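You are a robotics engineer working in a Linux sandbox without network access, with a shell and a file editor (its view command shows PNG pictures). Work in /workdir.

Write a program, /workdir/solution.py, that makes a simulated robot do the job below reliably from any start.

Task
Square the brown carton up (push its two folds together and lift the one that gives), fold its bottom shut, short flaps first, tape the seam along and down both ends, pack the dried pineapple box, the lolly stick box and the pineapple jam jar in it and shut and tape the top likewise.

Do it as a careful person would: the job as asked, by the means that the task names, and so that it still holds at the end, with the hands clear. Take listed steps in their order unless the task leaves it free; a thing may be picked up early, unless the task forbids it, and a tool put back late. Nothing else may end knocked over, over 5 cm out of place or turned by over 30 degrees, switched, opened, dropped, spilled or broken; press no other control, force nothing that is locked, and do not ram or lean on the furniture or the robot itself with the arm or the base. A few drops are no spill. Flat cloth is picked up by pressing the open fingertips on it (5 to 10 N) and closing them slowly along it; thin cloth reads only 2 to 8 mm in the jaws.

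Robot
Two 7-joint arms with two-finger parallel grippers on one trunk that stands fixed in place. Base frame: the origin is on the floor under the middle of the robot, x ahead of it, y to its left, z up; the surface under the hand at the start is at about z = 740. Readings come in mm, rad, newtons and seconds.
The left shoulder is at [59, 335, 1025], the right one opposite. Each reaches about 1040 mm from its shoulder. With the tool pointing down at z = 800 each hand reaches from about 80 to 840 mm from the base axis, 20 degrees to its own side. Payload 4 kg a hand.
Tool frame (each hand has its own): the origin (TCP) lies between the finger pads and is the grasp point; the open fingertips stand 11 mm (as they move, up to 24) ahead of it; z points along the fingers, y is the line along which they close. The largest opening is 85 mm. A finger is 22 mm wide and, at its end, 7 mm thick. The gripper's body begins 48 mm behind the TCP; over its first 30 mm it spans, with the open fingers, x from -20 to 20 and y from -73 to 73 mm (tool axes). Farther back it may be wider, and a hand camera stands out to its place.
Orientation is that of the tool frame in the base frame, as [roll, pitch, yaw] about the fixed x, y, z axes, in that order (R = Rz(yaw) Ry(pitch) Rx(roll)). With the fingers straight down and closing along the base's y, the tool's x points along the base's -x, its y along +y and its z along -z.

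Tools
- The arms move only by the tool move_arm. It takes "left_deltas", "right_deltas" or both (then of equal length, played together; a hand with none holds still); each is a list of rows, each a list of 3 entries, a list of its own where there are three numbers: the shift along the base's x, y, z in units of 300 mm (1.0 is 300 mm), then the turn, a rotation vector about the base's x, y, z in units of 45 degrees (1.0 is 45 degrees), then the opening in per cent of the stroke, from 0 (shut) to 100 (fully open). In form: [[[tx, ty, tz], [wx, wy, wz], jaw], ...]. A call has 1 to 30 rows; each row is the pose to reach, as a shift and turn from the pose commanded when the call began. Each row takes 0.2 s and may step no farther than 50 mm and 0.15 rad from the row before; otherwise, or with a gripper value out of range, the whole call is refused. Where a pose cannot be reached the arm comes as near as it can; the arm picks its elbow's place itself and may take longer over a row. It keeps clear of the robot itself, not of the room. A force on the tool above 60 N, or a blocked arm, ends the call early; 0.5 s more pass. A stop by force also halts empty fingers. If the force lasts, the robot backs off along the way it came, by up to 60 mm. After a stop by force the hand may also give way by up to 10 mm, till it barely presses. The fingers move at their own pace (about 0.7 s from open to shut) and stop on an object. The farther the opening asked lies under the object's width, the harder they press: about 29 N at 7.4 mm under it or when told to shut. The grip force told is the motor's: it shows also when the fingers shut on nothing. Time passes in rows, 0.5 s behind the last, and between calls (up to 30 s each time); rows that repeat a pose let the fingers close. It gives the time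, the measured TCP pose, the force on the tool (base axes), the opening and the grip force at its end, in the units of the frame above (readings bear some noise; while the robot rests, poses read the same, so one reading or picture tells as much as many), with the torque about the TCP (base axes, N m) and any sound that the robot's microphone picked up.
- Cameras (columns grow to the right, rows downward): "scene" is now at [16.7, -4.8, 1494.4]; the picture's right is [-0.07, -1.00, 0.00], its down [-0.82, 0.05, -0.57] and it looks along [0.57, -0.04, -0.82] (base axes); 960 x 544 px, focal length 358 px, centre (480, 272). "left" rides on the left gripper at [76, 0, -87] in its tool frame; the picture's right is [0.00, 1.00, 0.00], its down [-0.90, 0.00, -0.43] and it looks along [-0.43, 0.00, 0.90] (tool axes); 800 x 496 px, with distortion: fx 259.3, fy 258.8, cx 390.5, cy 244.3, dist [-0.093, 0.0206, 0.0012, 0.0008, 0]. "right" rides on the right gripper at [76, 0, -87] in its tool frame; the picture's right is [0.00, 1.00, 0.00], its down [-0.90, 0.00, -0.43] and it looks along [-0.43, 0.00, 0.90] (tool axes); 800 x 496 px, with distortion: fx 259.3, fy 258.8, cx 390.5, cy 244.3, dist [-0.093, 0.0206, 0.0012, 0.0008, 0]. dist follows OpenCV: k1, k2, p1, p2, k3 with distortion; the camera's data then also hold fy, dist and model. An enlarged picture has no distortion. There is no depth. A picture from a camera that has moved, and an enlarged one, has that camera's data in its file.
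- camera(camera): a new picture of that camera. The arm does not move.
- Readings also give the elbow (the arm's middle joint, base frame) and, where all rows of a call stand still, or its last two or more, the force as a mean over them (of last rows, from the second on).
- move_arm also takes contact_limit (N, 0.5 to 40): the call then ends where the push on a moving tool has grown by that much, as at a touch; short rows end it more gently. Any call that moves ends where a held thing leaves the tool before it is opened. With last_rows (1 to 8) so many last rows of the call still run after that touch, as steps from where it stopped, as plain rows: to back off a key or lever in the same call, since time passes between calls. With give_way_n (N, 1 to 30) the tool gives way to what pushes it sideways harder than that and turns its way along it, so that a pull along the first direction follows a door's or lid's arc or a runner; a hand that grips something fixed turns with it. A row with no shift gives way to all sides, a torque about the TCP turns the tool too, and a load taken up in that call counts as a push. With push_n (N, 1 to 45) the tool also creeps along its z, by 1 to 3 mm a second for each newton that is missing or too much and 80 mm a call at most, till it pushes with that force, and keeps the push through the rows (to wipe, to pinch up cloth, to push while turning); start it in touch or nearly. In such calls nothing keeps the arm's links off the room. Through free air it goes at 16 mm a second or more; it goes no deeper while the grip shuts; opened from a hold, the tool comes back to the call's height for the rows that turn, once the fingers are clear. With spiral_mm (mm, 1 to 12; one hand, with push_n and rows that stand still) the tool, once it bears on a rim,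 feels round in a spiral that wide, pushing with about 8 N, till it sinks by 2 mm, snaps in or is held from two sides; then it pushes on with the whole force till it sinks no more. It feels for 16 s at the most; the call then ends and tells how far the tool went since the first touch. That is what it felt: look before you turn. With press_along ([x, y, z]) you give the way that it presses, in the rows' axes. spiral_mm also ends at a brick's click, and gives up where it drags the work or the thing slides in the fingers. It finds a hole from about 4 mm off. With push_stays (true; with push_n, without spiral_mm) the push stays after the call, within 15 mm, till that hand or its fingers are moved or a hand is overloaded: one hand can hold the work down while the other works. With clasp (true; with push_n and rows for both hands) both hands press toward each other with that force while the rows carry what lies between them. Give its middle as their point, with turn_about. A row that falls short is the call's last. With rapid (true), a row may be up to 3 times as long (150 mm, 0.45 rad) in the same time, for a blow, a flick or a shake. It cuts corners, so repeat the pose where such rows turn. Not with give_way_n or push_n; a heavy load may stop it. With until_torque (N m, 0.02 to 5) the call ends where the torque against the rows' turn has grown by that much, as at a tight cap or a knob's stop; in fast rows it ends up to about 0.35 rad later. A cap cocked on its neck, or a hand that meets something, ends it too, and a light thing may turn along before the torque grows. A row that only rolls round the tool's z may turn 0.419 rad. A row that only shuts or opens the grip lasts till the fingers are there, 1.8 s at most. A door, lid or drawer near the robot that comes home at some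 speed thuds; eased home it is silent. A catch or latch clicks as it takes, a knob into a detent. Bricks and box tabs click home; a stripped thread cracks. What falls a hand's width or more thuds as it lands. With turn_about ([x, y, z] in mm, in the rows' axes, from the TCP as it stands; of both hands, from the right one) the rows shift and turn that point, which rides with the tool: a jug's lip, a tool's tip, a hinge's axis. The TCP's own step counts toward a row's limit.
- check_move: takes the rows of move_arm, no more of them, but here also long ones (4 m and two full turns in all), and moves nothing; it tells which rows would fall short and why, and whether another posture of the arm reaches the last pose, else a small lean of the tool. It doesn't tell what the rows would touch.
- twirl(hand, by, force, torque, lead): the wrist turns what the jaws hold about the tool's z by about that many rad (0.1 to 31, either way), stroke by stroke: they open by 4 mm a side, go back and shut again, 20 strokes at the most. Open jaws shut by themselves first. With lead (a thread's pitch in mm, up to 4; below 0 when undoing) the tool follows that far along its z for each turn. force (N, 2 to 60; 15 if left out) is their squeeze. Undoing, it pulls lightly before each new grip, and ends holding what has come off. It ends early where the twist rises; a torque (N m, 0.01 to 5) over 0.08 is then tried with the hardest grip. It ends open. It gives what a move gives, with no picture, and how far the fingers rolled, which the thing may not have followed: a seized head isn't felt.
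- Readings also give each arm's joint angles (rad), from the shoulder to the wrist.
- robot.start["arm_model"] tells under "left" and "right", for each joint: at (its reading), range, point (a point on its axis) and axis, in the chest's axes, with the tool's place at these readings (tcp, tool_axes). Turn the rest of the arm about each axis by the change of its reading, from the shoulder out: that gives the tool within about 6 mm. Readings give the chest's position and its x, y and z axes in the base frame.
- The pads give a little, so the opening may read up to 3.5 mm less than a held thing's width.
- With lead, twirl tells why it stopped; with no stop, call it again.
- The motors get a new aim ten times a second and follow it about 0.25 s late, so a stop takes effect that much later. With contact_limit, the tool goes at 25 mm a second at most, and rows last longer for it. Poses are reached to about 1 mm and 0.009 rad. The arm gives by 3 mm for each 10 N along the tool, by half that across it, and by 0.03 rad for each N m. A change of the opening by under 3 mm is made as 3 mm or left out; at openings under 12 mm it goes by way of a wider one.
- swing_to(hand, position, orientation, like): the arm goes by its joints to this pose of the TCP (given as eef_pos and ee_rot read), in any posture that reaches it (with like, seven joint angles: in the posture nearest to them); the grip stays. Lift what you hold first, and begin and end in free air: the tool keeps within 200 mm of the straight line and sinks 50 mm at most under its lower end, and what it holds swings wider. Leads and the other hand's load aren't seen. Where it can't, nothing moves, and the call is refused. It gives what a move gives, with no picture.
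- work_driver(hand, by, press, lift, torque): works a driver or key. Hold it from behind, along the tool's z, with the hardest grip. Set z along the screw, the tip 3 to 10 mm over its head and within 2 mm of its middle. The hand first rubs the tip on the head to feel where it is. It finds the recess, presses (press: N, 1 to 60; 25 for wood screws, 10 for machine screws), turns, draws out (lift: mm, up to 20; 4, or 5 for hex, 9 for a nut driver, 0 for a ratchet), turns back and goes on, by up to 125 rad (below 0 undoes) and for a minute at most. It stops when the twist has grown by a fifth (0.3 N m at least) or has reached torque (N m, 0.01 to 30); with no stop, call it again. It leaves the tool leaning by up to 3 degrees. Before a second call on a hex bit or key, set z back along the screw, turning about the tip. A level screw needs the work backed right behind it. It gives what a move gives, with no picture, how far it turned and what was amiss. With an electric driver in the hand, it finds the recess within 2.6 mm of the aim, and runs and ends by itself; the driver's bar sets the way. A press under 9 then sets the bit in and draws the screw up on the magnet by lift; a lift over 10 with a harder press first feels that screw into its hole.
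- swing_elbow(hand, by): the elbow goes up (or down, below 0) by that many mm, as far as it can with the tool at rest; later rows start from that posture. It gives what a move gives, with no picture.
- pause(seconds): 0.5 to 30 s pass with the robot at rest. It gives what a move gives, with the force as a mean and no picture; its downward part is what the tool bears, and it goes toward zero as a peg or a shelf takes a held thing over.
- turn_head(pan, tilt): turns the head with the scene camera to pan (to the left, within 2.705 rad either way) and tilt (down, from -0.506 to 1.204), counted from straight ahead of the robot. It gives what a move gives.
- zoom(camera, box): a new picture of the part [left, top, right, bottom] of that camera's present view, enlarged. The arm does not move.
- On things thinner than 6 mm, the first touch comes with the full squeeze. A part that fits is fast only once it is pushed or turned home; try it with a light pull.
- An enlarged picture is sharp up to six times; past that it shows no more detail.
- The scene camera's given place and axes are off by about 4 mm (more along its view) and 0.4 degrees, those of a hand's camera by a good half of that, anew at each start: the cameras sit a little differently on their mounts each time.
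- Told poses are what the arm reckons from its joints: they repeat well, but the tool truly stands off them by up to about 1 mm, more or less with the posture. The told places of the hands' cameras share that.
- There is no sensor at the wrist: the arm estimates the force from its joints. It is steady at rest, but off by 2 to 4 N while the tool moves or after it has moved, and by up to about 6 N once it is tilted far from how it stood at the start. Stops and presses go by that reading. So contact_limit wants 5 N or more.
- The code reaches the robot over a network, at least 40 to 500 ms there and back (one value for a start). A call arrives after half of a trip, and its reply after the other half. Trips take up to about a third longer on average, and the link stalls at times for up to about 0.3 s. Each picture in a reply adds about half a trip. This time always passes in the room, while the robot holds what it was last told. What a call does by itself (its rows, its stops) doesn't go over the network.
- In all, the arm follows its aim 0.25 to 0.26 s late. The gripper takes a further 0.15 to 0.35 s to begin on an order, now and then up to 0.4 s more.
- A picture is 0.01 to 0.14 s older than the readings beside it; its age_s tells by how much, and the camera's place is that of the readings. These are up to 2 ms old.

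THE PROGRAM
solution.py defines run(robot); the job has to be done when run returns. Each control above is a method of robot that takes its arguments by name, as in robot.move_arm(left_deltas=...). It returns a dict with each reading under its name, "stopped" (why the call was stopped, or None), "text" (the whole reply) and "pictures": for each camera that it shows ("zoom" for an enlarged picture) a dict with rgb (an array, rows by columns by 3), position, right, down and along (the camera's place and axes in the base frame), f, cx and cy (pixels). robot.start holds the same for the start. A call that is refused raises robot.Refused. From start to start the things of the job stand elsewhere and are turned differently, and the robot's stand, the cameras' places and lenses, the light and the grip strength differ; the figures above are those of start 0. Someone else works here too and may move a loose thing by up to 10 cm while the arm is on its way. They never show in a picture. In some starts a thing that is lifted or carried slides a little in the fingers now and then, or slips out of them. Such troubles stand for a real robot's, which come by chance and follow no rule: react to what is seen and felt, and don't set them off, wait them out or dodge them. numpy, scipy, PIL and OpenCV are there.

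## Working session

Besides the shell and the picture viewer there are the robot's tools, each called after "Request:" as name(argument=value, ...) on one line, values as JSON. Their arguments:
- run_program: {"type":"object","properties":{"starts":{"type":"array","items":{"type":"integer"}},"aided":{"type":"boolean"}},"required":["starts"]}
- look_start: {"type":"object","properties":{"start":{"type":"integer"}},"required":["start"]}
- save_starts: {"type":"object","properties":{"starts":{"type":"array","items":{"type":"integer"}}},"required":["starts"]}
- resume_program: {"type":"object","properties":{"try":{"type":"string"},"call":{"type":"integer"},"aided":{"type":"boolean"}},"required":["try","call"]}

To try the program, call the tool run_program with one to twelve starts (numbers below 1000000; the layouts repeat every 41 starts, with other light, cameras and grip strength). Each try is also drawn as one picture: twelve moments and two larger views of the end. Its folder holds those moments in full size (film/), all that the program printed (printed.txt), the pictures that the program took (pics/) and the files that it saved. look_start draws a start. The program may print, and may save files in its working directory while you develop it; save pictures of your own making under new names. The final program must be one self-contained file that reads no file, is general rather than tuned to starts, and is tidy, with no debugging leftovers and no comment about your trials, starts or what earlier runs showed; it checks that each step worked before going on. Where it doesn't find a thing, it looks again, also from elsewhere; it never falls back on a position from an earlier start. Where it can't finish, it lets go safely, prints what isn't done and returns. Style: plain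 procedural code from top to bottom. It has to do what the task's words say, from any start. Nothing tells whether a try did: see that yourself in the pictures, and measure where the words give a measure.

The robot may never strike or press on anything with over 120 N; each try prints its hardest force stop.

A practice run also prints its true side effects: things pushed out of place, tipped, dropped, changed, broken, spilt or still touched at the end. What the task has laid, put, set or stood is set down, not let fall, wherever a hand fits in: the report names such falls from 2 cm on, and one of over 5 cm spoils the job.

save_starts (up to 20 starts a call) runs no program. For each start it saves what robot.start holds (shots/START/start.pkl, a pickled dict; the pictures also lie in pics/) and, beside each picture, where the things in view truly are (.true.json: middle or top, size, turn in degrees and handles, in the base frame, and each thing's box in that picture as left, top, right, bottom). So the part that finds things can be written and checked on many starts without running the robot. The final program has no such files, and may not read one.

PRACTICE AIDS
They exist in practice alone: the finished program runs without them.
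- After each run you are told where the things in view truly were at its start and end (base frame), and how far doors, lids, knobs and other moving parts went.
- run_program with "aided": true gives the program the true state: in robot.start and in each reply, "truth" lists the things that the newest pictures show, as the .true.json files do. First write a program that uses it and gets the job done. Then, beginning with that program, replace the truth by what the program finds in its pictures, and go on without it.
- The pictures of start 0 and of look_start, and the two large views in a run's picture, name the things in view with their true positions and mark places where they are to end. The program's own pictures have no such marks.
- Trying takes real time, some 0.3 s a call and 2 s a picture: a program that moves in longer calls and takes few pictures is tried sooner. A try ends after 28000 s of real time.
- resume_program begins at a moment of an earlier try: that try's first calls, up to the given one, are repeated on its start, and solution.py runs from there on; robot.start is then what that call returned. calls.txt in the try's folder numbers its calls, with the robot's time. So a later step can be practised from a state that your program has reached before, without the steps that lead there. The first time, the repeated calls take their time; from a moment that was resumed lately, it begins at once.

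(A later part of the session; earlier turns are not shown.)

```bash
cd /workdir; cat src/a_base.py
```

```text
"""Square up a flat carton, tape its bottom, pack three goods in it and tape its top.

Lengths are in mm and angles in degrees, in the base frame. A pose is a tuple
(position, axes, opening). The carton's own axes are ex (along its length, to the
robot's right) and ey (across it, away from the robot).
"""
import itertools
import math
import re

import cv2
import numpy as np
from scipy.optimize import minimize
from scipy.spatial.transform import Rotation

UP, AHEAD, RIGHT = np.array([[0., 0, 1], [1, 0, 0], [0, -1, 0]])
HANDS = {'left': -1, 'right': 1}
TABLE, CLEAR_HEIGHT = 740., 1040.
FULL_SQUEEZE = 7.4  # so far under a thing's width the fingers press with all their force
SHOULDERS = {hand: np.array([59., -335 * side, 0]) for hand, side in HANDS.items()}
HAND_LENGTH = 310.  # from the wrist to the TCP
REST_JOINTS = np.array([-.3, .2, 0, 1.45, 0, 1.49, 0])

# The carton: outer half sizes, the flaps' hinges from the middle of the walls, its card.
HALF_LONG, HALF_WIDE, HALF_HIGH = 113.5, 83.5, 50.
SHORT_HINGE, LONG_HINGE = (112., 44.), (82., 48.)
FLAP, CARD = 82., 3.5
FLOOR = TABLE + 2 * CARD + 1

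# The tape gun, along its length (u), to its left (v) and up (w) as it lies on the table.
GUN_HEIGHT, GUN_GRIP, GUN_NOSE = 29., np.array([-104., -16, 0]), 150.
GUN_HANG = 113.  # the angle from the tool's x to the gun's length while taping
ROLLER = np.array([142., -50, 0])

PINEAPPLE, LOLLY, JAR = 'dried pineapple box', 'lolly stick box', 'pineapple jam jar'
SIZES = {PINEAPPLE: (120, 52, 40), LOLLY: (125, 45, 30), JAR: (52, 52, 60)}
# Their middles in the carton, along it and over its floor: the boxes lie one on the other.
PLACES = {PINEAPPLE: (-38, 20), LOLLY: (-37, 55), JAR: (66, 30)}
# The steps of the search for each in x, y and yaw, and the likeness it has from close by.
SEARCH = {PINEAPPLE: ((25, 25, 20), .15), LOLLY: ((25, 25, 20), .15), JAR: ((15, 15), .75)}

# Colours: hue, how far the hue may differ, least saturation.
COLOURS = {'card': (31, 13, .22), 'orange': (29, 11, .48), 'red': (0, 14, .22),
           'gold': (51, 13, .2), 'blue': (216, 18, .25), 'teal': (184, 14, .2)}

state = {}


class Hitch(Exception):
    """A step went wrong; it can be tried again after a new look."""


def verify(done, doubt):
    """Have a step done again while it doesn't look done, twice at most; after that, go on and say so."""
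    if done:
        return
    state['doubts'] += 1
    if state['doubts'] <= 2:
        raise Hitch(doubt)
    print(f'Going on, though it looks as if {doubt}')


# ---------------------------------------------------------------- geometry

def sin(angle):
    return math.sin(math.radians(angle))


def cos(angle):
    return math.cos(math.radians(angle))


def unit(vector):
    return np.asarray(vector, float) / np.linalg.norm(vector)


def turn(axis, angle):
    return cv2.Rodrigues(unit(axis) * math.radians(angle))[0]


def heading(yaw):
    return np.array([cos(yaw), sin(yaw), 0])


def yaw_of(vector):
    return math.degrees(math.atan2(vector[1], vector[0]))


def wrap(angle, period=360):
    return (angle + period / 2) % period - period / 2


def level(point, height):
    return np.array([point[0], point[1], height], float)


def frame(z, x):
    """Axes with the given z and with x as near to the given one as can be."""
    z = unit(z)
    x = unit(x - z * (x @ z))
    return np.column_stack([x, np.cross(z, x), z])


def leaning(toward, angle):
    """The direction of the fingers of a hand that leans over toward a side."""
    return -toward * sin(angle) - UP * cos(angle)


def reaching(hand, spot):
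    """The direction of the fingers at a spot on the table: as near to straight down as the arm's reach allows."""
    way = level(SHOULDERS[hand] - spot, 0)
    distance = np.linalg.norm(way)
    return leaning(unit(way), math.degrees((distance - np.clip(distance, 270, 600)) / HAND_LENGTH))


def lead(opening):
    """How far the fingertips stand ahead of the TCP."""
    return math.sqrt(57 ** 2 - (opening / 2 - 5.8) ** 2) - 32.7


def tips_at(spot, z, x, opening, push):
    """The pose in which the fingertips, pushing along `push`, touch a spot."""
    axes = frame(z, x)
    side = np.clip(4 * push @ axes, -1, 1)
    corner = [11 * side[0], 0 if opening else 6.5 * side[1], lead(opening)]
    return spot - axes @ corner, axes, opening


def shifted(pose, shift):
    return (pose[0] + shift,) + tuple(pose[1:])


def opened(pose, opening):
    return pose[0], pose[1], opening


def carried(pose, old, new, rotation):
    """A pose that rides with a thing which turns about `old` and goes to `new`."""
    return new + rotation @ (pose[0] - old), rotation @ pose[1], pose[2]


# ---------------------------------------------------------------- motion

def reading(hand, name):
    return np.array(state['reply'][f'{hand}_{name}'], float)


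def measured(hand):
    return reading(hand, 'eef_pos'), Rotation.from_euler('xyz', reading(hand, 'ee_rot')).as_matrix()


def aim(hand):
    return state['aim'][hand]


def take_stock(hand):
    """Make the hand's measured pose its aim, as the robot does after a stop."""
    state['aim'][hand] = measured(hand) + (aim(hand)[2],)


def spread(ways, step, twist):
    """Cut the hands' ways into equally many rows of limited length and turn."""
    rows = {hand: [aim(hand)] for hand in ways}
    for k in range(max(map(len, ways.values()))):
        legs, count = {}, 1
        for hand, way in ways.items():
            start, end = rows[hand][-1], way[min(k, len(way) - 1)]
            shift, vector = end[0] - start[0], Rotation.from_matrix(end[1] @ start[1].T).as_rotvec()
            legs[hand] = start, shift, vector, end[2]
            count = max(count, math.ceil(np.linalg.norm(shift) / step),
                        math.ceil(math.degrees(np.linalg.norm(vector)) / twist))
        for hand, (start, shift, vector, opening) in legs.items():
            rows[hand] += [(start[0] + shift * t, Rotation.from_rotvec(vector * t).as_matrix() @ start[1], opening)
                           for t in np.arange(1, count + 1) / count]
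    return {hand: rows[hand][1:] for hand in ways}


def move(left=None, right=None, step=40, twist=7.5, touch=None, holding=False, loose=False):
    """Lead the hands through a pose or a list of poses each.

    With `touch` (N) the move ends at a contact, and True is returned. With `holding`,
    the loss of the held thing is a hitch. With `loose`, the end of an arm's reach is none.
    """
    ways = {hand: way if isinstance(way, list) else [way]
            for hand, way in (('left', left), ('right', right)) if way is not None}
    rows = spread(ways, step, twist)
    while all(rows.values()):
        order = {'contact_limit': touch} if touch else {}
        for hand in rows:
            position, axes, _ = aim(hand)
            order[hand + '_deltas'] = [
                [((p - position) / 300).tolist(),
                 (Rotation.from_matrix(a @ axes.T).as_rotvec() * 4 / math.pi).tolist(), opening / .85]
                for p, a, opening in rows[hand][:30]]
        reply = state['reply'] = state['robot'].move_arm(**order)
        state['rips'] += len(re.findall(r'\brip\b', reply['text']))
        trouble = reply['stopped'] or ('out of reach' if 'out of reach' in reply['text'] else '')
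        row = re.search(r'row (\d+)', reply['stopped'] or reply['text']) if trouble else None
        done = int(row.group(1)) if row else 30
        for hand in rows:
            state['aim'][hand] = rows[hand][:done][-1]
            rows[hand] = rows[hand][done:] or ([aim(hand)] if trouble else [])
        if not trouble:
            continue
        for hand in HANDS:
            take_stock(hand)
        if 'as much as was asked' in trouble:
            return True
        if loose and trouble == 'out of reach':
            return False
        if 'held thing' not in trouble or holding:
            raise Hitch(trouble.split(';')[0])
        rows = spread(rows, 45, 8)
    return False


def press(step, **ways):
    """Move against something that ought to give."""
    if move(step=step, touch=35, **ways):
        raise Hitch('a hand met something that does not give')


def grip(hand, opening):
    """Set the fingers with the arm at rest, and tell how wide they end."""
    move(**{hand: opened(aim(hand), opening)})
    return float(reading(hand, 'opening'))


def wait(seconds):
    state['reply'] = state['robot'].pause(seconds=seconds)


def approach(step=40, holding=False, **poses):
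    """Move through free air, and take out what offset earlier stops have left."""
    move(step=step, holding=holding, **poses)
    for hand in poses:
        goal = aim(hand)
        if np.linalg.norm(measured(hand)[0] - goal[0]) > 3.5:
            take_stock(hand)
            move(holding=holding, **{hand: goal})


def tool_pose(hand, joints):
    """Where the tool is at these joint angles, by the arm's model."""
    model = state['arm_model'][hand]
    position, axes = np.array(model['tcp'], float), np.array(model['tool_axes'], float).T
    for k in reversed(range(7)):
        rotation = turn(model['axis'][k], math.degrees(joints[k] - model['at'][k]))
        position, axes = model['point'][k] + rotation @ (position - model['point'][k]), rotation @ axes
    chest = np.array(state['reply']['chest axes']).T
    return state['reply']['chest position'] + chest @ position, chest @ axes


def take_posture(hand, joints):
    """Bring the arm to a posture by its joints, in stages that keep the tool's way short."""
    start = reading(hand, 'joint angles')
    count = math.ceil(np.abs(joints - start).max() / .9)
    for t in np.arange(1, count + 1) / count:
        stage = start + (joints - start) * t
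        position, axes = tool_pose(hand, stage)
        try:
            state['reply'] = state['robot'].swing_to(
                hand=hand, position=position.tolist(), like=stage.tolist(),
                orientation=Rotation.from_matrix(axes).as_euler('xyz').tolist())
        except state['robot'].Refused:
            continue
        take_stock(hand)
    if np.abs(joints - reading(hand, 'joint angles')).max() > 1:
        raise Hitch(f'the {hand} arm did not come to its posture')


def withdraw(*hands):
    """Back the hands off whatever they touch, and raise them."""
    ways = {}
    for hand in hands:
        position, axes, opening = aim(hand)
        back = position + (UP - axes[:, 2]) * 22
        if position[2] < CLEAR_HEIGHT:
            ways[hand] = [(back, axes, opening), (level(back, CLEAR_HEIGHT + 30), axes, opening)]
    if ways:
        move(step=20, loose=True, **ways)


def rest(*hands):
    """Take raised hands aside, out of the head's view of the table, fingers down."""
    plain = {hand: tool_pose(hand, REST_JOINTS) + (aim(hand)[2],) for hand in hands
             if np.abs(reading(hand, 'joint angles') - REST_JOINTS)[4:].max() < 2}
    if plain:
        move(loose=True, **plain)
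    for hand in hands:
        if np.abs(reading(hand, 'joint angles') - REST_JOINTS).max() > .35:
            take_posture(hand, REST_JOINTS)
        take_stock(hand)
```

```bash
cd /workdir; cat src/c_job.py
```

```text
# ---------------------------------------------------------------- the tape gun

def hold_carton():
    """Press the left fingertips on the left end of the carton's top, one on each long flap."""
    ex = heading(state['carton']['yaw'])
    pose = tips_at(state['carton']['centre'] + UP * HALF_HIGH - ex * 85, leaning(-ex, 60), -ex, 85, -UP)
    approach(left=[shifted(pose, UP * 150), shifted(pose, UP * 70)])
    check_unmoved()
    move(left=shifted(pose, -UP * 16), step=8)


def release_carton():
    move(left=shifted(aim('left'), UP * 165), step=20)
    rest('left')


def in_carton(points, top):
    """Whether any of the points lies within the carton's outline, lower than `top` above its middle."""
    carton = state['carton']
    points = np.atleast_2d(points - carton['centre']) @ turn(UP, carton['yaw'])
    return ((np.abs(points[:, :2]) < [HALF_LONG + 6, HALF_WIDE + 6]).all(1) & (points[:, 2] < top)).any()


def make_room(pose):
    """Drag the shut carton away if the right hand would meet it in a pose; tells whether it had to."""
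    carton = state['carton']
    if not (carton['shut'] and in_carton(pose[0] + HAND @ pose[1].T, HALF_HIGH - 10)):
        return False
    rest('right')
    hold_carton()
    move(left=shifted(aim('left'), unit(level(carton['centre'] - pose[0], 0)) * 65), step=6, loose=True)
    release_carton()
    find_carton()
    return True


def side_up(axes):
    """1 if the gun lies with its hub up, -1 if with its plate up, and 0 if it stands on an edge."""
    return np.sign(axes[2, 2]) * (abs(axes[2, 2]) > abs(axes[2, 1]))


def gun_grip(centre, axes, opening):
    """The pose in which the right hand takes the gun by its handle.

    The hand's x runs to the nose of a gun with its hub up, and the other way if its plate is up,
    as far as the wrist allows. Close to the shoulder the hand leans, so that its wrist stands far enough out.
    """
    side = side_up(axes)
    x = unit(np.cross(axes[:, 1 if side else 2], UP))
    x = -x if abs(yaw_of(x)) > (120 if side else 90) else x
    spot = centre + axes @ GUN_GRIP + UP * (18 if side else 4 + 16 * abs(axes[2, 0]))

    def room(lean):
        return min(np.linalg.norm(level(spot + x * HAND_LENGTH * sin(lean) - SHOULDERS['right'], 0)), 250)

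    return spot, frame(leaning(x, max((0, 12, -12, 24, -24, -36), key=room)), x), opening


def seize_gun(centre, axes):
    """Shut the right hand on the handle of the gun where it was spotted; gives its middle and axes."""
    beside = centre[1] > state['carton']['centre'][1] - 260
    for _ in range(3 if axes[2, 2] == 1 else 0):
        approach(right=shifted(gun_grip(centre, axes, 60), axes[:, 0] * 45 + UP * (250 if beside else 150)))
        before = centre
        centre, yaw = look_closer(photo('right'), LYING_GUN, centre, yaw_of(axes[:, 0]), (20, 20, 13), .6)
        axes = attitude(yaw)
        if np.linalg.norm(centre - before) < 20:
            break
    pose = gun_grip(centre, axes, 60 if side_up(axes) else 75)
    above = shifted(pose, UP * 70)
    approach(right=(level(pose[0], CLEAR_HEIGHT), *pose[1:]) if beside else [shifted(pose, UP * 150), above], step=25)
    if move(right=pose, step=8, touch=12) and aim('right')[0][2] > pose[0][2] + 5:
        raise Hitch('the hand met something on its way down to the gun')
    if not 18 < grip('right', 0) < 44:
        raise Hitch("the gun's handle is not between the fingers")
    if not state['gun taken']:
        state.update({'gun home': (centre, axes), 'gun taken': True})
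    return centre, axes


def slide_gun(centre, goal, yaw):
    """Slide the seized gun's middle to a goal, round the outside of the carton, and turn the hand to a yaw."""
    pose, goal = aim('right'), level(goal, centre[2])
    angle = yaw - yaw_of(pose[1][:, 0])
    ends = [spot + RIGHT * (spot[1] - min(centre[1], goal[1])) for spot in (centre, goal)]
    way = [(ends[0], 0)] + [(ends[1], angle * t) for t in np.linspace(0, 1, 2 + int(abs(angle) / 30))] + [(goal, angle)]
    move(right=[carried(pose, centre, spot, turn(UP, a)) for spot, a in way], step=15, twist=3, holding=True)
    state['seen']['gun'] = np.array([goal[0], goal[1], yaw])


def leave_gun():
    grip('right', 60)
    state['held'].pop('right', None)
    move(right=shifted(aim('right'), UP * 200))


def right_gun(centre, axes):
    """Lift the seized gun off what it leans on, and lower it at its parking place with its nose trailing.

    If it comes to stand on an edge, it is leant over until it lies flat.
    """
    start, hand, _ = aim('right')
    down, length = frame(-UP, AHEAD), GUN_NOSE - GUN_GRIP[0]
    forward = AHEAD * np.sign(axes[:, 0] @ hand[:, 0])
    nose = level(state['park'] + AHEAD * 40 + forward * GUN_NOSE, TABLE + 20)
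    arc = [(nose + (UP * sin(a) - forward * cos(a)) * length, down, 0) for a in (85, 70, 55, 40, 25, 13)]
    high = max(min(start[2], (centre + axes[:, 0] * GUN_NOSE)[2]) + length + 20, arc[0][0][2])
    move(right=[(level(start, high), hand, 0), (level(arc[0][0], high), down, 0)], step=20, twist=5, holding=True)
    move(right=arc, step=12)
    if reading('right', 'opening') < 30:
        move(right=shifted(arc[-1], -UP * 35), step=4, touch=8)
        leave_gun()
        return
    toward = -RIGHT * np.sign(axes[:, 2] @ hand[:, 1])
    foot = level(arc[-1][0] + toward * GUN_HEIGHT, TABLE)
    move(right=[carried(arc[-1], foot, foot, turn(np.cross(UP, toward), a)) for a in (15, 30, 45)], step=8, twist=3)
    grip('right', 85)
    move(right=[shifted(aim('right'), aim('right')[1][:, 2] * -70), shifted(arc[-1], UP * 200)[:2] + (85,)], step=12)


def clear_gun_away():
    """Bring the gun to lie at its parking place with its hub up, if it has fallen or lies in the carton's way."""
    for _ in range(6):
        centre, axes = spot_gun()
        flat = abs(axes[2, 2]) > cos(20) and centre[2] < TABLE + GUN_HEIGHT + 25
        if flat and side_up(axes) > 0 and axes[0, 0] > .6 and centre[1] < state['park'][1] + 20:
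            return
        if make_room(gun_grip(centre, axes, 75)):
            continue
        centre, axes = seize_gun(centre, axes)
        hand = aim('right')[1]
        backward = axes[:, 1] @ hand[:, 1] > 0
        if not flat or reading('right', 'opening') > 30:
            right_gun(centre, axes)
        elif side_up(axes) > 0 or backward or hand[2, 2] > -cos(6):
            slide_gun(centre, state['park'] + AHEAD * 50, math.copysign(100, yaw_of(hand[:, 0])) * backward)
            leave_gun()
        else:
            slide_gun(centre, state['park'] + AHEAD * 50, 0)
            move(right=(level(aim('right')[0], TABLE + GUN_HEIGHT + 14), *aim('right')[1:]), step=8, touch=12)
            hang_gun(-1)
            lay_gun()
        rest('right')
    raise Hitch('the gun does not come to lie at its parking place')


def put_gun_back():
    find_carton()
    clear_gun_away()
    home, home_axes = state['gun home']
    for _ in range(3):
        centre, axes = spot_gun()
        if np.linalg.norm(centre - home) < 25 and axes[:, 0] @ home_axes[:, 0] > cos(12):
            return
        slide_gun(seize_gun(centre, axes)[0], home, yaw_of(home_axes[:, 0]))
        leave_gun()
        rest('right')
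    raise Hitch('the gun is not back in its place')


def hang_gun(side):
    """Lift the seized gun and let it swing nose down in an eased grip, the hand leaning back from it."""
    start, axes, _ = aim('right')
    width, strength = reading('right', 'opening'), reading('right', 'grip_force')
    force, tilt = 13, 34
    eased = width - FULL_SQUEEZE * force / strength
    grip('right', eased)
    state['held']['right'] = hang_of(GUN_HANG, -125, -8)
    nose = level(start + AHEAD * side * (GUN_NOSE - GUN_GRIP[0]), TABLE)
    arc = [(nose + turn(RIGHT, -side * a) @ (start - nose), axes, eased) for a in range(10, 61, 10)]
    high = level(arc[-1][0], 1060)
    move(right=arc + [(high, axes, eased)], step=15, holding=True)
    for _ in range(4):
        move(right=(high, turn(RIGHT, tilt) @ axes, eased), twist=3, holding=True)
        grip('right', 0)
        hang = measure_hang()
        if hang > GUN_HANG - 5:
            return
        if hang < 85:
            force -= 2
        tilt += min(GUN_HANG - hang, 12)
        eased = width - FULL_SQUEEZE * force / strength
        grip('right', eased)
    grip('right', 0)
    raise Hitch('the gun does not swing down in the fingers')


def gun_pose(spot, axes, point=ROLLER):
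    """The right hand's pose that brings a point of the held gun to a spot."""
    offset, rotation = state['held']['right']
    return spot + axes @ (offset - point), axes @ rotation, 0


def roller_at(spot, ex, slope):
    """The pose for taping along ex, with the gun standing at a slope to that direction."""
    u, w = -ex * cos(slope) - UP * sin(slope), np.cross(UP, ex)
    return gun_pose(spot, np.column_stack([u, np.cross(w, u), w]))


def lay_gun():
    """Set the gun's nose on its parking place and lower the handle."""
    nose = np.array([GUN_NOSE, 0, -GUN_HEIGHT])
    spot = level(state['park'] + AHEAD * GUN_NOSE, TABLE)
    steep = gun_pose(spot, turn(RIGHT, -68), nose)
    move(right=[shifted(steep, UP * 130), shifted(steep, UP * 15)], step=25, twist=5, holding=True)
    tilt = math.degrees(math.asin(steep[1][0, 2]))
    arc = [(gun_pose(spot, turn(RIGHT, -a), nose)[0], frame(leaning(-AHEAD, tilt * max(a - 8, 0) / 60), AHEAD), 0)
           for a in (60, 50, 40, 30, 20, 8)]
    move(right=arc, step=12, twist=3)
    move(right=(level(arc[-1][0], TABLE + GUN_HEIGHT + 2), arc[-1][1], 0), step=2, touch=7)
    leave_gun()


# ---------------------------------------------------------------- squaring and turning the carton

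def align_flat():
    """Drag the flat carton with two fingertips until it lies straight before the robot."""
    goal = level(state['station'] + RIGHT * 47 + AHEAD * 10, TABLE)
    for _ in range(4):
        carton = find_carton()
        centre, yaw = level(carton['centre'], TABLE), carton['yaw']
        if np.linalg.norm(centre - goal) < 15 and abs(yaw + 90) < 5:
            return
        ex = heading(yaw)
        spots = {hand: centre + ex * side * 120 + UP * 4.5 for hand, side in HANDS.items()}
        poses = {hand: tips_at(spot, reaching(hand, spot), np.cross(UP, ex), 0, -UP) for hand, spot in spots.items()}
        approach(**{hand: [shifted(pose, UP * 150), shifted(pose, UP * 25)] for hand, pose in poses.items()})
        move(step=5, **poses)
        turns = np.linspace(0, -90 - yaw, 5)
        move(step=10, twist=2, **{hand: [carried(pose, centre, goal, turn(UP, a)) for a in turns]
                                  for hand, pose in poses.items()})
        expect_carton(goal, -90)
        move(step=25, **{hand: shifted(aim(hand), UP * 150) for hand in HANDS})
        rest(*HANDS)
    raise Hitch('the flat carton does not stay where it is dragged')


def fold_poses(fold, ex, angle, squeeze=None):
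    """Both hands' poses while the carton opens to an angle, from flat with its left fold at `fold`.

    The left finger pushes the fold that stays on the table. The right hand's outer finger
    pushes the other fold and lifts it; at the end its inner finger presses on the top.
    """
    if squeeze is None:
        squeeze = np.interp(angle, [12, 20, 30, 40, 50, 60, 90], [16, 12, 6, 3, 2, 1, 1])
    fold = fold + ex * 115 * (1 - max(cos(angle), 0))
    lean = np.interp(angle, [68, 90], [0, 40])
    height = 1.2 + 22 * sin(lean)
    face = (height * cos(angle) - CARD) / sin(angle) if angle > 60 else -CARD * sin(angle)
    left = tips_at(fold + ex * (face + squeeze) + UP * height, leaning(-ex, lean), -ex, 0, ex)

    opening = np.interp(angle, [45, 80], [85, 45])
    lean = np.interp(angle, [12, 40, 68, 80, 110, 135], [9, 14, 28, 33, 33, 16])
    depth = np.interp(angle, [12, 40, 80, 100, 110], [1.5, 8, 15, 17, 21.5])
    wall, normal = ex * cos(angle) + UP * sin(angle), ex * sin(angle) - UP * cos(angle)
    corner = fold + ex * 220 + UP * CARD + wall * 160
    half = (ex * cos(lean) - UP * sin(lean)) * opening / 2
    if angle < 20:
        spot = corner - UP * depth - ex * squeeze - half
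    elif angle < 70:
        bulge = CARD * sin(angle) - (depth - CARD * cos(angle)) * sin(lean) / cos(lean)
        spot = corner - UP * depth + ex * (bulge - squeeze) - half
    elif angle <= 110:
        spot = corner + normal * CARD - wall * depth - ex * squeeze - half
    else:
        spot = corner + UP * 3 - ex * 30 + half
    return left, tips_at(spot, leaning(ex, lean), -np.cross(UP, ex), opening, UP * 0)


def square_up():
    """Push the two folds together, lift the one that gives, and bend it past square."""
    carton = find_carton()
    if carton['angle'] > 65:
        return
    if carton['angle'] <= 10:
        align_flat()
        carton.update(centre=calibrate(), angle=2)
        state['seen']['carton'][:2] = carton['centre'][:2]
    start, ex = carton['angle'], heading(carton['yaw'])
    fold = level(carton['centre'], TABLE) - ex * (225 - 35 * cos(start))

    def open_through(angles, step):
        poses = [fold_poses(fold, ex, max(angle, start)) for angle in angles]
        move([pair[0] for pair in poses], [pair[1] for pair in poses], step)

    left, right = fold_poses(fold, ex, start, squeeze=-9)
    half_way = shifted((right[0], frame(-UP, ex), 85), UP * 220)
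    approach(left=[shifted(left, UP * 220), shifted(left, UP * 100), shifted(left, UP * 15)],
             right=[half_way, shifted(right, UP * 100), shifted(right, UP * 15)])
    check_unmoved()
    if move(left, right, step=4, touch=12):
        raise Hitch('a finger came down on the carton')
    expect_carton(fold + ex * 220, carton['yaw'], angle=80)
    open_through([2, 4, 8, 12], 3)
    open_through([16, 20, 25, 30, 35, 40], 6)
    open_through([50, 60, 68, 72, 76, 80, 85, 90, 95, 100, 105, 110], 9)
    left = shifted(aim('left'), -ex * 20 + UP * 10)
    away = shifted(left, UP * 90 - left[1][:, 2] * 130)
    move(left=[left, away, shifted(away, UP * 100)], step=25)
    bends = [fold_poses(fold, ex, angle)[1] for angle in np.linspace(110, 131, 6)]
    move(right=bends, step=10)
    wait(3)
    free = fold_poses(fold, ex, 105)[1]
    move(right=bends[::-1] + [free, shifted(free, UP * 20 + ex * 15), shifted(free, UP * 50 + ex * 40)], step=10)
    move(right=[shifted(free, UP * 150 + ex * 80), (free[0] + UP * 190 + ex * 120, frame(-UP, ex), 60)])
    rest(*HANDS)
    if find_carton()['angle'] < 65:
        raise Hitch('the carton has not stayed square')


def clasp_poses(centre, axis, reaches, inward, leans, cameras):
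    """Both hands' open fingertips on two opposite walls; the cameras stand out to one side."""
    return {hand: tips_at(centre + axis * side * reach, inward * cos(lean) - axis * side * sin(lean),
                          axis * cameras, 60, -axis * side)
            for (hand, side), reach, lean in zip(HANDS.items(), reaches, leans)}


def tip_over(roll):
    """Clasp the carton by its short walls and give it a quarter turn about its length, to `roll`."""
< truncated lines 322-447 >
...for a in (75, 55, 35)] + [shifted(short_face(1, 35, 4), UP * 70)], step=15)
    move(right=shifted(both_shorts(30, 6), UP * 70), step=15)
    press(8, right=[both_shorts(30, 6)] + [both_shorts(a) for a in range(40, 91, 10)] + [both_shorts(90, -6)])
    state['carton'].update(shut=end, flaps=90, upright=[-1, 1])
    pose, ex = short_face(-1, 90), carton_frame()[1]
    move(left=[shifted(pose, UP * 40 - ex * 30), shifted(pose, UP * 130 - ex * 70)], step=30)


def shut_flaps(end):
    """Fold the short flaps in, then those long ones that still stand, and hold them till their creases have set."""
    carton, away = state['carton'], {}
    ex = straight_carton()[1]
    if carton['shut'] < end or len(carton['upright']) == 2:
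        fold_short_flaps(end)
    if -1 in carton['upright']:
        approach(left=shifted(long_edge(-1, 0, -60), -ex * 20), step=30)
        follow_carton()
        press(6, left=edge_press(-1, 86))
        carton['upright'].remove(-1)
        away['left'] = [near_face(a, 5) for a in (80, 60, 40)] + [shifted(near_face(40, 5), UP * 120)]
    if 1 in carton['upright']:
        if away:
            move(left=[long_edge(-1, 80, -10), long_edge(-1, 55, -15), long_edge(-1, 35, -20), near_face(30, 15)],
                 step=15)
            press(8, left=[near_face(a) for a in range(40, 91, 10)] + [near_face(90, -7)])
        move(right=[shifted(aim('right'), UP * 135), long_edge(1, 0, -50)], step=30)
        follow_carton()
        press(6, right=edge_press(1, 90))
        away['right'] = [long_edge(1, a, -8) for a in (85, 65, 45)] + [long_edge(1, 45, -120)]
    carton.update(flaps=52, upright=[])
    if away:
        wait(10)
        move(step=15, **away)
        rest(*HANDS)
    follow_carton()
    carton['upright'] = [side for side in (-1, 1) if not lit(46 * side, 76)]
    verify(not carton['upright'], 'the long flaps are not folded in')
    carton['upright'] = []


def press_on(pose, direction, travel, depth):
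    """Feel along a direction from a pose until the roller touches, and press; gives the shift made.

    A stop slackens both arms, so the left hand's hold is renewed.
    """
    before, hold, rips = reading('right', 'wrist_force'), aim('left'), state['rips']
    goal = shifted(pose, direction * travel)
    while move(right=goal, step=1.5, touch=5, holding=True):
        found = (measured('right')[0] - pose[0]) @ direction
        move(hold, shifted(pose, direction * (found + depth)), step=4, holding=True)
        if (before - reading('right', 'wrist_force')) @ direction > (3.5 if state['rips'] > rips else 9):
            return direction * (found + depth)
    raise Hitch('the roller found no card')


def tape_half():
    """Tape from left of the middle along the seam and down the right wall, the left hand holding."""
    find_carton()
    clear_gun_away()
    straight_carton()
    slide_gun(seize_gun(*spot_gun())[0], state['park'], 0)
    hang_gun(1)
    centre, ex, _ = straight_carton()
    top = centre + UP * HALF_HIGH
    hold_carton()

    def roller(along, height, slope):
        return roller_at(top + ex * along + UP * height, ex, slope)

    move(right=roller(345, 45, 80), step=25, twist=5, holding=True)
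    if not -10 < measure_hang() - GUN_HANG < 15:
        raise Hitch('the gun has turned in the fingers')
    move(right=[roller(20, 40, 78), roller(-25, 24, 78)], step=25, holding=True)
    down = press_on(roller(-25, 24, 78), -UP, 26, 4)
    move(right=[shifted(roller(a, 24, slope), down) for a, slope in ((20, 80), (60, 82), (114, 82))],
         step=6, holding=True)
    state['carton']['flaps'] = 90
    move(right=[roller(124, 22, 82), roller(140, 18, 55), roller(142, 5, 28), roller(142, -9, 2)],
         step=18, twist=4, holding=True)
    inward = press_on(roller(142, -9, 2), -ex, 32, 4)
    move(right=shifted(roller(142, -56, 2), inward), step=4, holding=True)
    move(right=[roller(150, -54, 4), roller(215, -30, 40), roller(280, 45, 80)], step=18, twist=4, holding=True)
    release_carton()
    lay_gun()
    side = photo_from_above(centre + ex * 245, top[2] + 200)
    find_carton()
    verify(seam_taped([side, state['picture']], (-18, 18, 55, 90)), 'the seam is not taped')
    verify(all(taped(side, [HALF_LONG], height + np.arange(-4, 5, 2)) for height in (36, 20, 2)),
           'the tape does not run down the end')


def spin():
    """Turn the carton end for end; the last time, it also makes way for the gun's own place."""
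    swivel(0)
    if state['carton']['shut'] == 2:
        state['station'][1] = max(state['station'][1], state['gun home'][0][1] + 235)
    swivel(90)
    find_carton()
    if not seam_taped([state['picture']], [-70]) and seam_taped([state['picture']], [70]):
        raise Hitch('the carton has not turned round')


# ---------------------------------------------------------------- packing

def good_grip(name, centre, yaw):
    """The pose in which the left hand takes one of the goods, leaning so that it fits into the carton later."""
    _, width, height = SIZES[name]
    lean, offset, depth = (20, 0, 34) if name == JAR else (-10, 35, 22)
    camera = heading(yaw)
    pose = tips_at(centre + camera * offset + UP * (height / 2 - depth), leaning(camera, lean), camera, width, UP * 0)
    return opened(pose, width + 16)


def in_line(centre):
    """How far a spot lies along and across the carton from its middle."""
    return ((centre - state['carton']['centre']) @ turn(UP, state['carton']['yaw']))[:2]


def grip_inside(name, centre):
    """For taking a thing in the carton, where the hand only fits along the middle line.

    Gives the thing's middle and yaw and the hand's pose once the thing is on that line,
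    and the pose rolled to one side in which the fingers reach round it.
    """
    ex, (along, across) = heading(state['carton']['yaw']), in_line(centre)
    centre, yaw = centre - np.cross(UP, ex) * across, yaw_of(-ex if name == JAR and along > 0 else ex)
    pose = good_grip(name, centre if name == JAR else centre - ex * max(along + 23, 0), yaw)
    pivot = pose[0] - pose[1][:, 2] * 57
    return centre, yaw, pose, carried(opened(pose, 80), pivot, pivot, turn(ex, np.clip(across * .7, -14, 14)))


def crowded(pose):
    return in_carton(pose[0] + HAND @ pose[1].T, SHORT_HINGE[1] + FLAP)


def shove_carton(spot):
    """Push the open carton away from a spot, with a finger on the inside of a flap."""
    ex, (along, across) = heading(state['carton']['yaw']), in_line(spot)
    beside = abs(across) - HALF_WIDE > abs(along) - HALF_LONG
    way = np.cross(ex, UP) * np.sign(across) * (HALF_WIDE + 65) if beside else ex * (HALF_LONG + 80)
    pose = tips_at(state['carton']['centre'] + UP * 95, -UP, AHEAD, 0, -UP)
    approach(right=[shifted(pose, UP * 150), pose])
    move(right=[shifted(pose, way), shifted(pose, way * .8), shifted(pose, way * .8 + UP * 150)], step=12)
    rest('right')
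    find_carton()


def reach_for(name):
    """Bring the left hand over one of the goods on the tray, following it if it is moved; gives its middle and yaw."""
    centre, yaw = spot_good(name)
    for _ in range(3):
        pose = good_grip(name, centre, yaw)
        if crowded(pose):
            raise Hitch(f'the {name} lies too close to the carton')
        approach(left=[shifted(pose, UP * 200), shifted(pose, UP * 130)])
        before, picture = centre, zoom_on(centre, 300) if name == JAR else photo('left')
        centre, yaw = look_closer(picture, good_shape(name), centre, yaw, *SEARCH[name])
        if np.linalg.norm(centre - before) < 15:
            break
    return centre, yaw


def take_good(name, centre, yaw, tilt):
    """Shut the left hand on one of the goods; gives its middle and yaw, and the hand's pose to these."""
    _, width, height = SIZES[name]
    pose = reach = good_grip(name, centre, yaw)
    if in_carton(centre, np.inf):
        centre, yaw, pose, reach = grip_inside(name, centre)
    elif crowded(pose):
        shove_carton(centre)
    if state['attempt']:
        approach(left=shifted(reach, UP * 200))
    if move(left=[shifted(reach, UP * 55), reach], step=8, touch=10) and aim('left')[0][2] > reach[0][2] + 6:
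        raise Hitch(f'the fingers met something on their way down to the {name}')
    reach = aim('left')
    # A box that has fallen on its side is narrower. A jar on its side lies to one side of its lid.
    tries = [(0, width), (0, height)] if name != JAR else [(26, width), (-26, width)] if tilt else [(0, width)]
    for offset, size in tries:
        shift = heading(yaw) * offset
        if offset:
            grip('left', reach[2])
            move(left=shifted(reach, shift), step=6)
        if abs(grip('left', size - 4) - size) < 4 and reading('left', 'grip_force') > 4:
            return centre + shift, yaw, (pose[0] + shift, pose[1], size - 4)
    raise Hitch(f'the {name} is not between the fingers')


def may_stay(name, centre, yaw, tilt):
    """Whether a thing that has slipped into the carton lies under its rim, but not so that the hand can take it."""
    length, _, height = SIZES[name]
    along, across = in_line(centre)
    if name == JAR:
        awkward, top = tilt > 0, centre[2] + height / 2
    else:
        awkward = along > 7 or abs(wrap(yaw + 90, 180)) > 25 or centre[2] < FLOOR + PLACES[name][1] - 18
        top = centre[2] + height / 2 + length / 2 * sin(tilt)
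    return (awkward or abs(across) > 30 or state['doubts'] > 2) and top < TABLE + 2 * HALF_HIGH


def pack(name):
    """Take one of the goods from where it is and set it down at its place in the carton."""
    _, width, height = SIZES[name]
    straight_carton()
    centre, yaw, tilt = spot_fallen_good(name) if state['attempt'] else (*reach_for(name), 0)
    if in_carton(centre, np.inf):
        state['doubts'] += 1
        if may_stay(name, centre, yaw, tilt):
            print(f'The {name} stays as it has slipped into the carton.')
            return
    centre, yaw, pose = take_good(name, centre, yaw, tilt)
    home, home_yaw = state['homes'].setdefault(name, (centre, yaw))
    state['held']['left'] = carried(pose, centre, home, turn(UP, home_yaw - yaw))
    above = level(centre, TABLE + 2 * HALF_HIGH + FLAP + 22 + height / 2)
    move(left=carried(pose, centre, above, np.eye(3)), step=20, holding=True)
    middle, ex, _ = straight_carton()
    spot = level(middle + ex * PLACES[name][0], FLOOR + PLACES[name][1])
    angle = yaw_of(-ex if name == JAR else ex) - yaw
    way = [(above + level(spot - above, 0) * t, turn(UP, angle * t)) for t in (.5, 1)]
    approach(left=[carried(pose, centre, *stage) for stage in way], step=25, holding=True)
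    check_unmoved()
    pose = carried(pose, centre, spot, turn(UP, angle))
    if move(left=shifted(pose, UP * 20), step=5, touch=8, holding=True):
        raise Hitch(f'the {name} does not go in')
    move(left=shifted(pose, -UP * (PLACES[name][1] - 5)), step=1.5, touch=6, holding=True)
    grip('left', width + 10)
    del state['held']['left']
    move(left=shifted(aim('left'), UP * 190), step=20)
    rest('left')
    verify(is_packed(name, spot), f'the {name} is not in the carton')


# ---------------------------------------------------------------- the job

def survey():
    """Clear the view, and choose the places for the carton and the gun from where the tray is."""
    rest(*HANDS)
    state['reply'] = state['robot'].turn_head(pan=-.2, tilt=1.)
    state['view'] = photo('scene')
    side = np.clip(find_tray_edge() - 188, -256, -200)
    state['station'] = np.array([430, side, TABLE])
    find_carton()
    state['gun home'] = spot_gun()
    state['park'] = np.array([450, min(side - 400, state['gun home'][0][1]), TABLE + GUN_HEIGHT])


def let_go():
    """After a hitch, put back what is held, and take the hands up and aside."""
    for hand in HANDS:
        take_stock(hand)
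    held = state['held']
    if 'left' in held:
        if reading('left', 'grip_force') > 4:
            above = shifted(held['left'], UP * 220)
            move(left=[(level(aim('left')[0], above[0][2]),) + aim('left')[1:], above,
                       shifted(held['left'], UP * 20)], step=20)
            move(left=shifted(held['left'], -UP * 15), step=1.5, touch=6)
        grip('left', held.pop('left')[2] + 16)
        move(left=(level(aim('left')[0], CLEAR_HEIGHT), *aim('left')[1:]), step=20, loose=True)
    if 'right' in held and grip('right', 0) > 15:
        withdraw('left')
        rest('left')
        move(right=shifted(aim('right'), UP * 50 + RIGHT * 40), step=15, holding=True, loose=True)
        move(right=roller_at(level(state['park'], 900) + AHEAD * 20, RIGHT, 80), step=25, twist=5, holding=True)
        try:
            measure_hang()
            lay_gun()
        except Hitch:
            move(right=(level(aim('right')[0], TABLE + GUN_HEIGHT), *aim('right')[1:]), step=5, touch=8, loose=True)
            leave_gun()
    held.pop('right', None)
    if reading('right', 'opening') > 15:
        grip('right', max(aim('right')[2], 60))
    withdraw(*HANDS)
    rest(*HANDS)


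def carry_out(task, step, *arguments):
    """Do a step, anew after a hitch, and tell whether it got done."""
    state['doubts'] = 0
    for attempt in range(8):
        state['attempt'] = attempt
        try:
            step(*arguments)
            return True
        except (Hitch, state['robot'].Refused) as hitch:
            print(f'While trying to {task}: {hitch}')
        for _ in range(3):
            try:
                let_go()
                break
            except (Hitch, state['robot'].Refused) as hitch:
                print(f'While letting go: {hitch}')
    return False


def seal(end, name):
    return [(f'fold the {name} shut', shut_flaps, end), (f'tape the {name} to one end', tape_half),
            ('turn the carton end for end', spin), (f'tape the {name} to the other end', tape_half)]


STEPS = ([('look over the table', survey), ('slide the gun aside', clear_gun_away),
          ('square the carton up', square_up), ('stand it bottom up', tip_over, 90)] + seal(1, 'bottom')
         + [('lay it on its side', tip_over, 180), ('stand it upright', tip_over, 270)]
         + [(f'pack the {name}', pack, name) for name in (PINEAPPLE, LOLLY, JAR)] + seal(2, 'top')
         + [('put the gun back', put_gun_back)])


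def begin(robot):
    state.update({'robot': robot, 'reply': robot.start, 'arm_model': robot.start['arm_model'], 'rips': 0,
                  'mounts': {camera: (np.zeros(3), np.eye(3)) for camera in ('scene', 'left', 'right')},
                  'seen': {}, 'held': {}, 'homes': {}, 'gun taken': False,
                  'carton': dict(angle=2, roll=0, shut=0, flaps=0, upright=[])})
    state['aim'] = {hand: measured(hand) + (min(85., float(reading(hand, 'opening'))),) for hand in HANDS}


def run(robot):
    begin(robot)
    for k, step in enumerate(STEPS):
        if not carry_out(*step):
            print('Not done:', '; '.join(task for task, *_ in STEPS[k:]))
            return
    print('The carton is packed and taped.')
```

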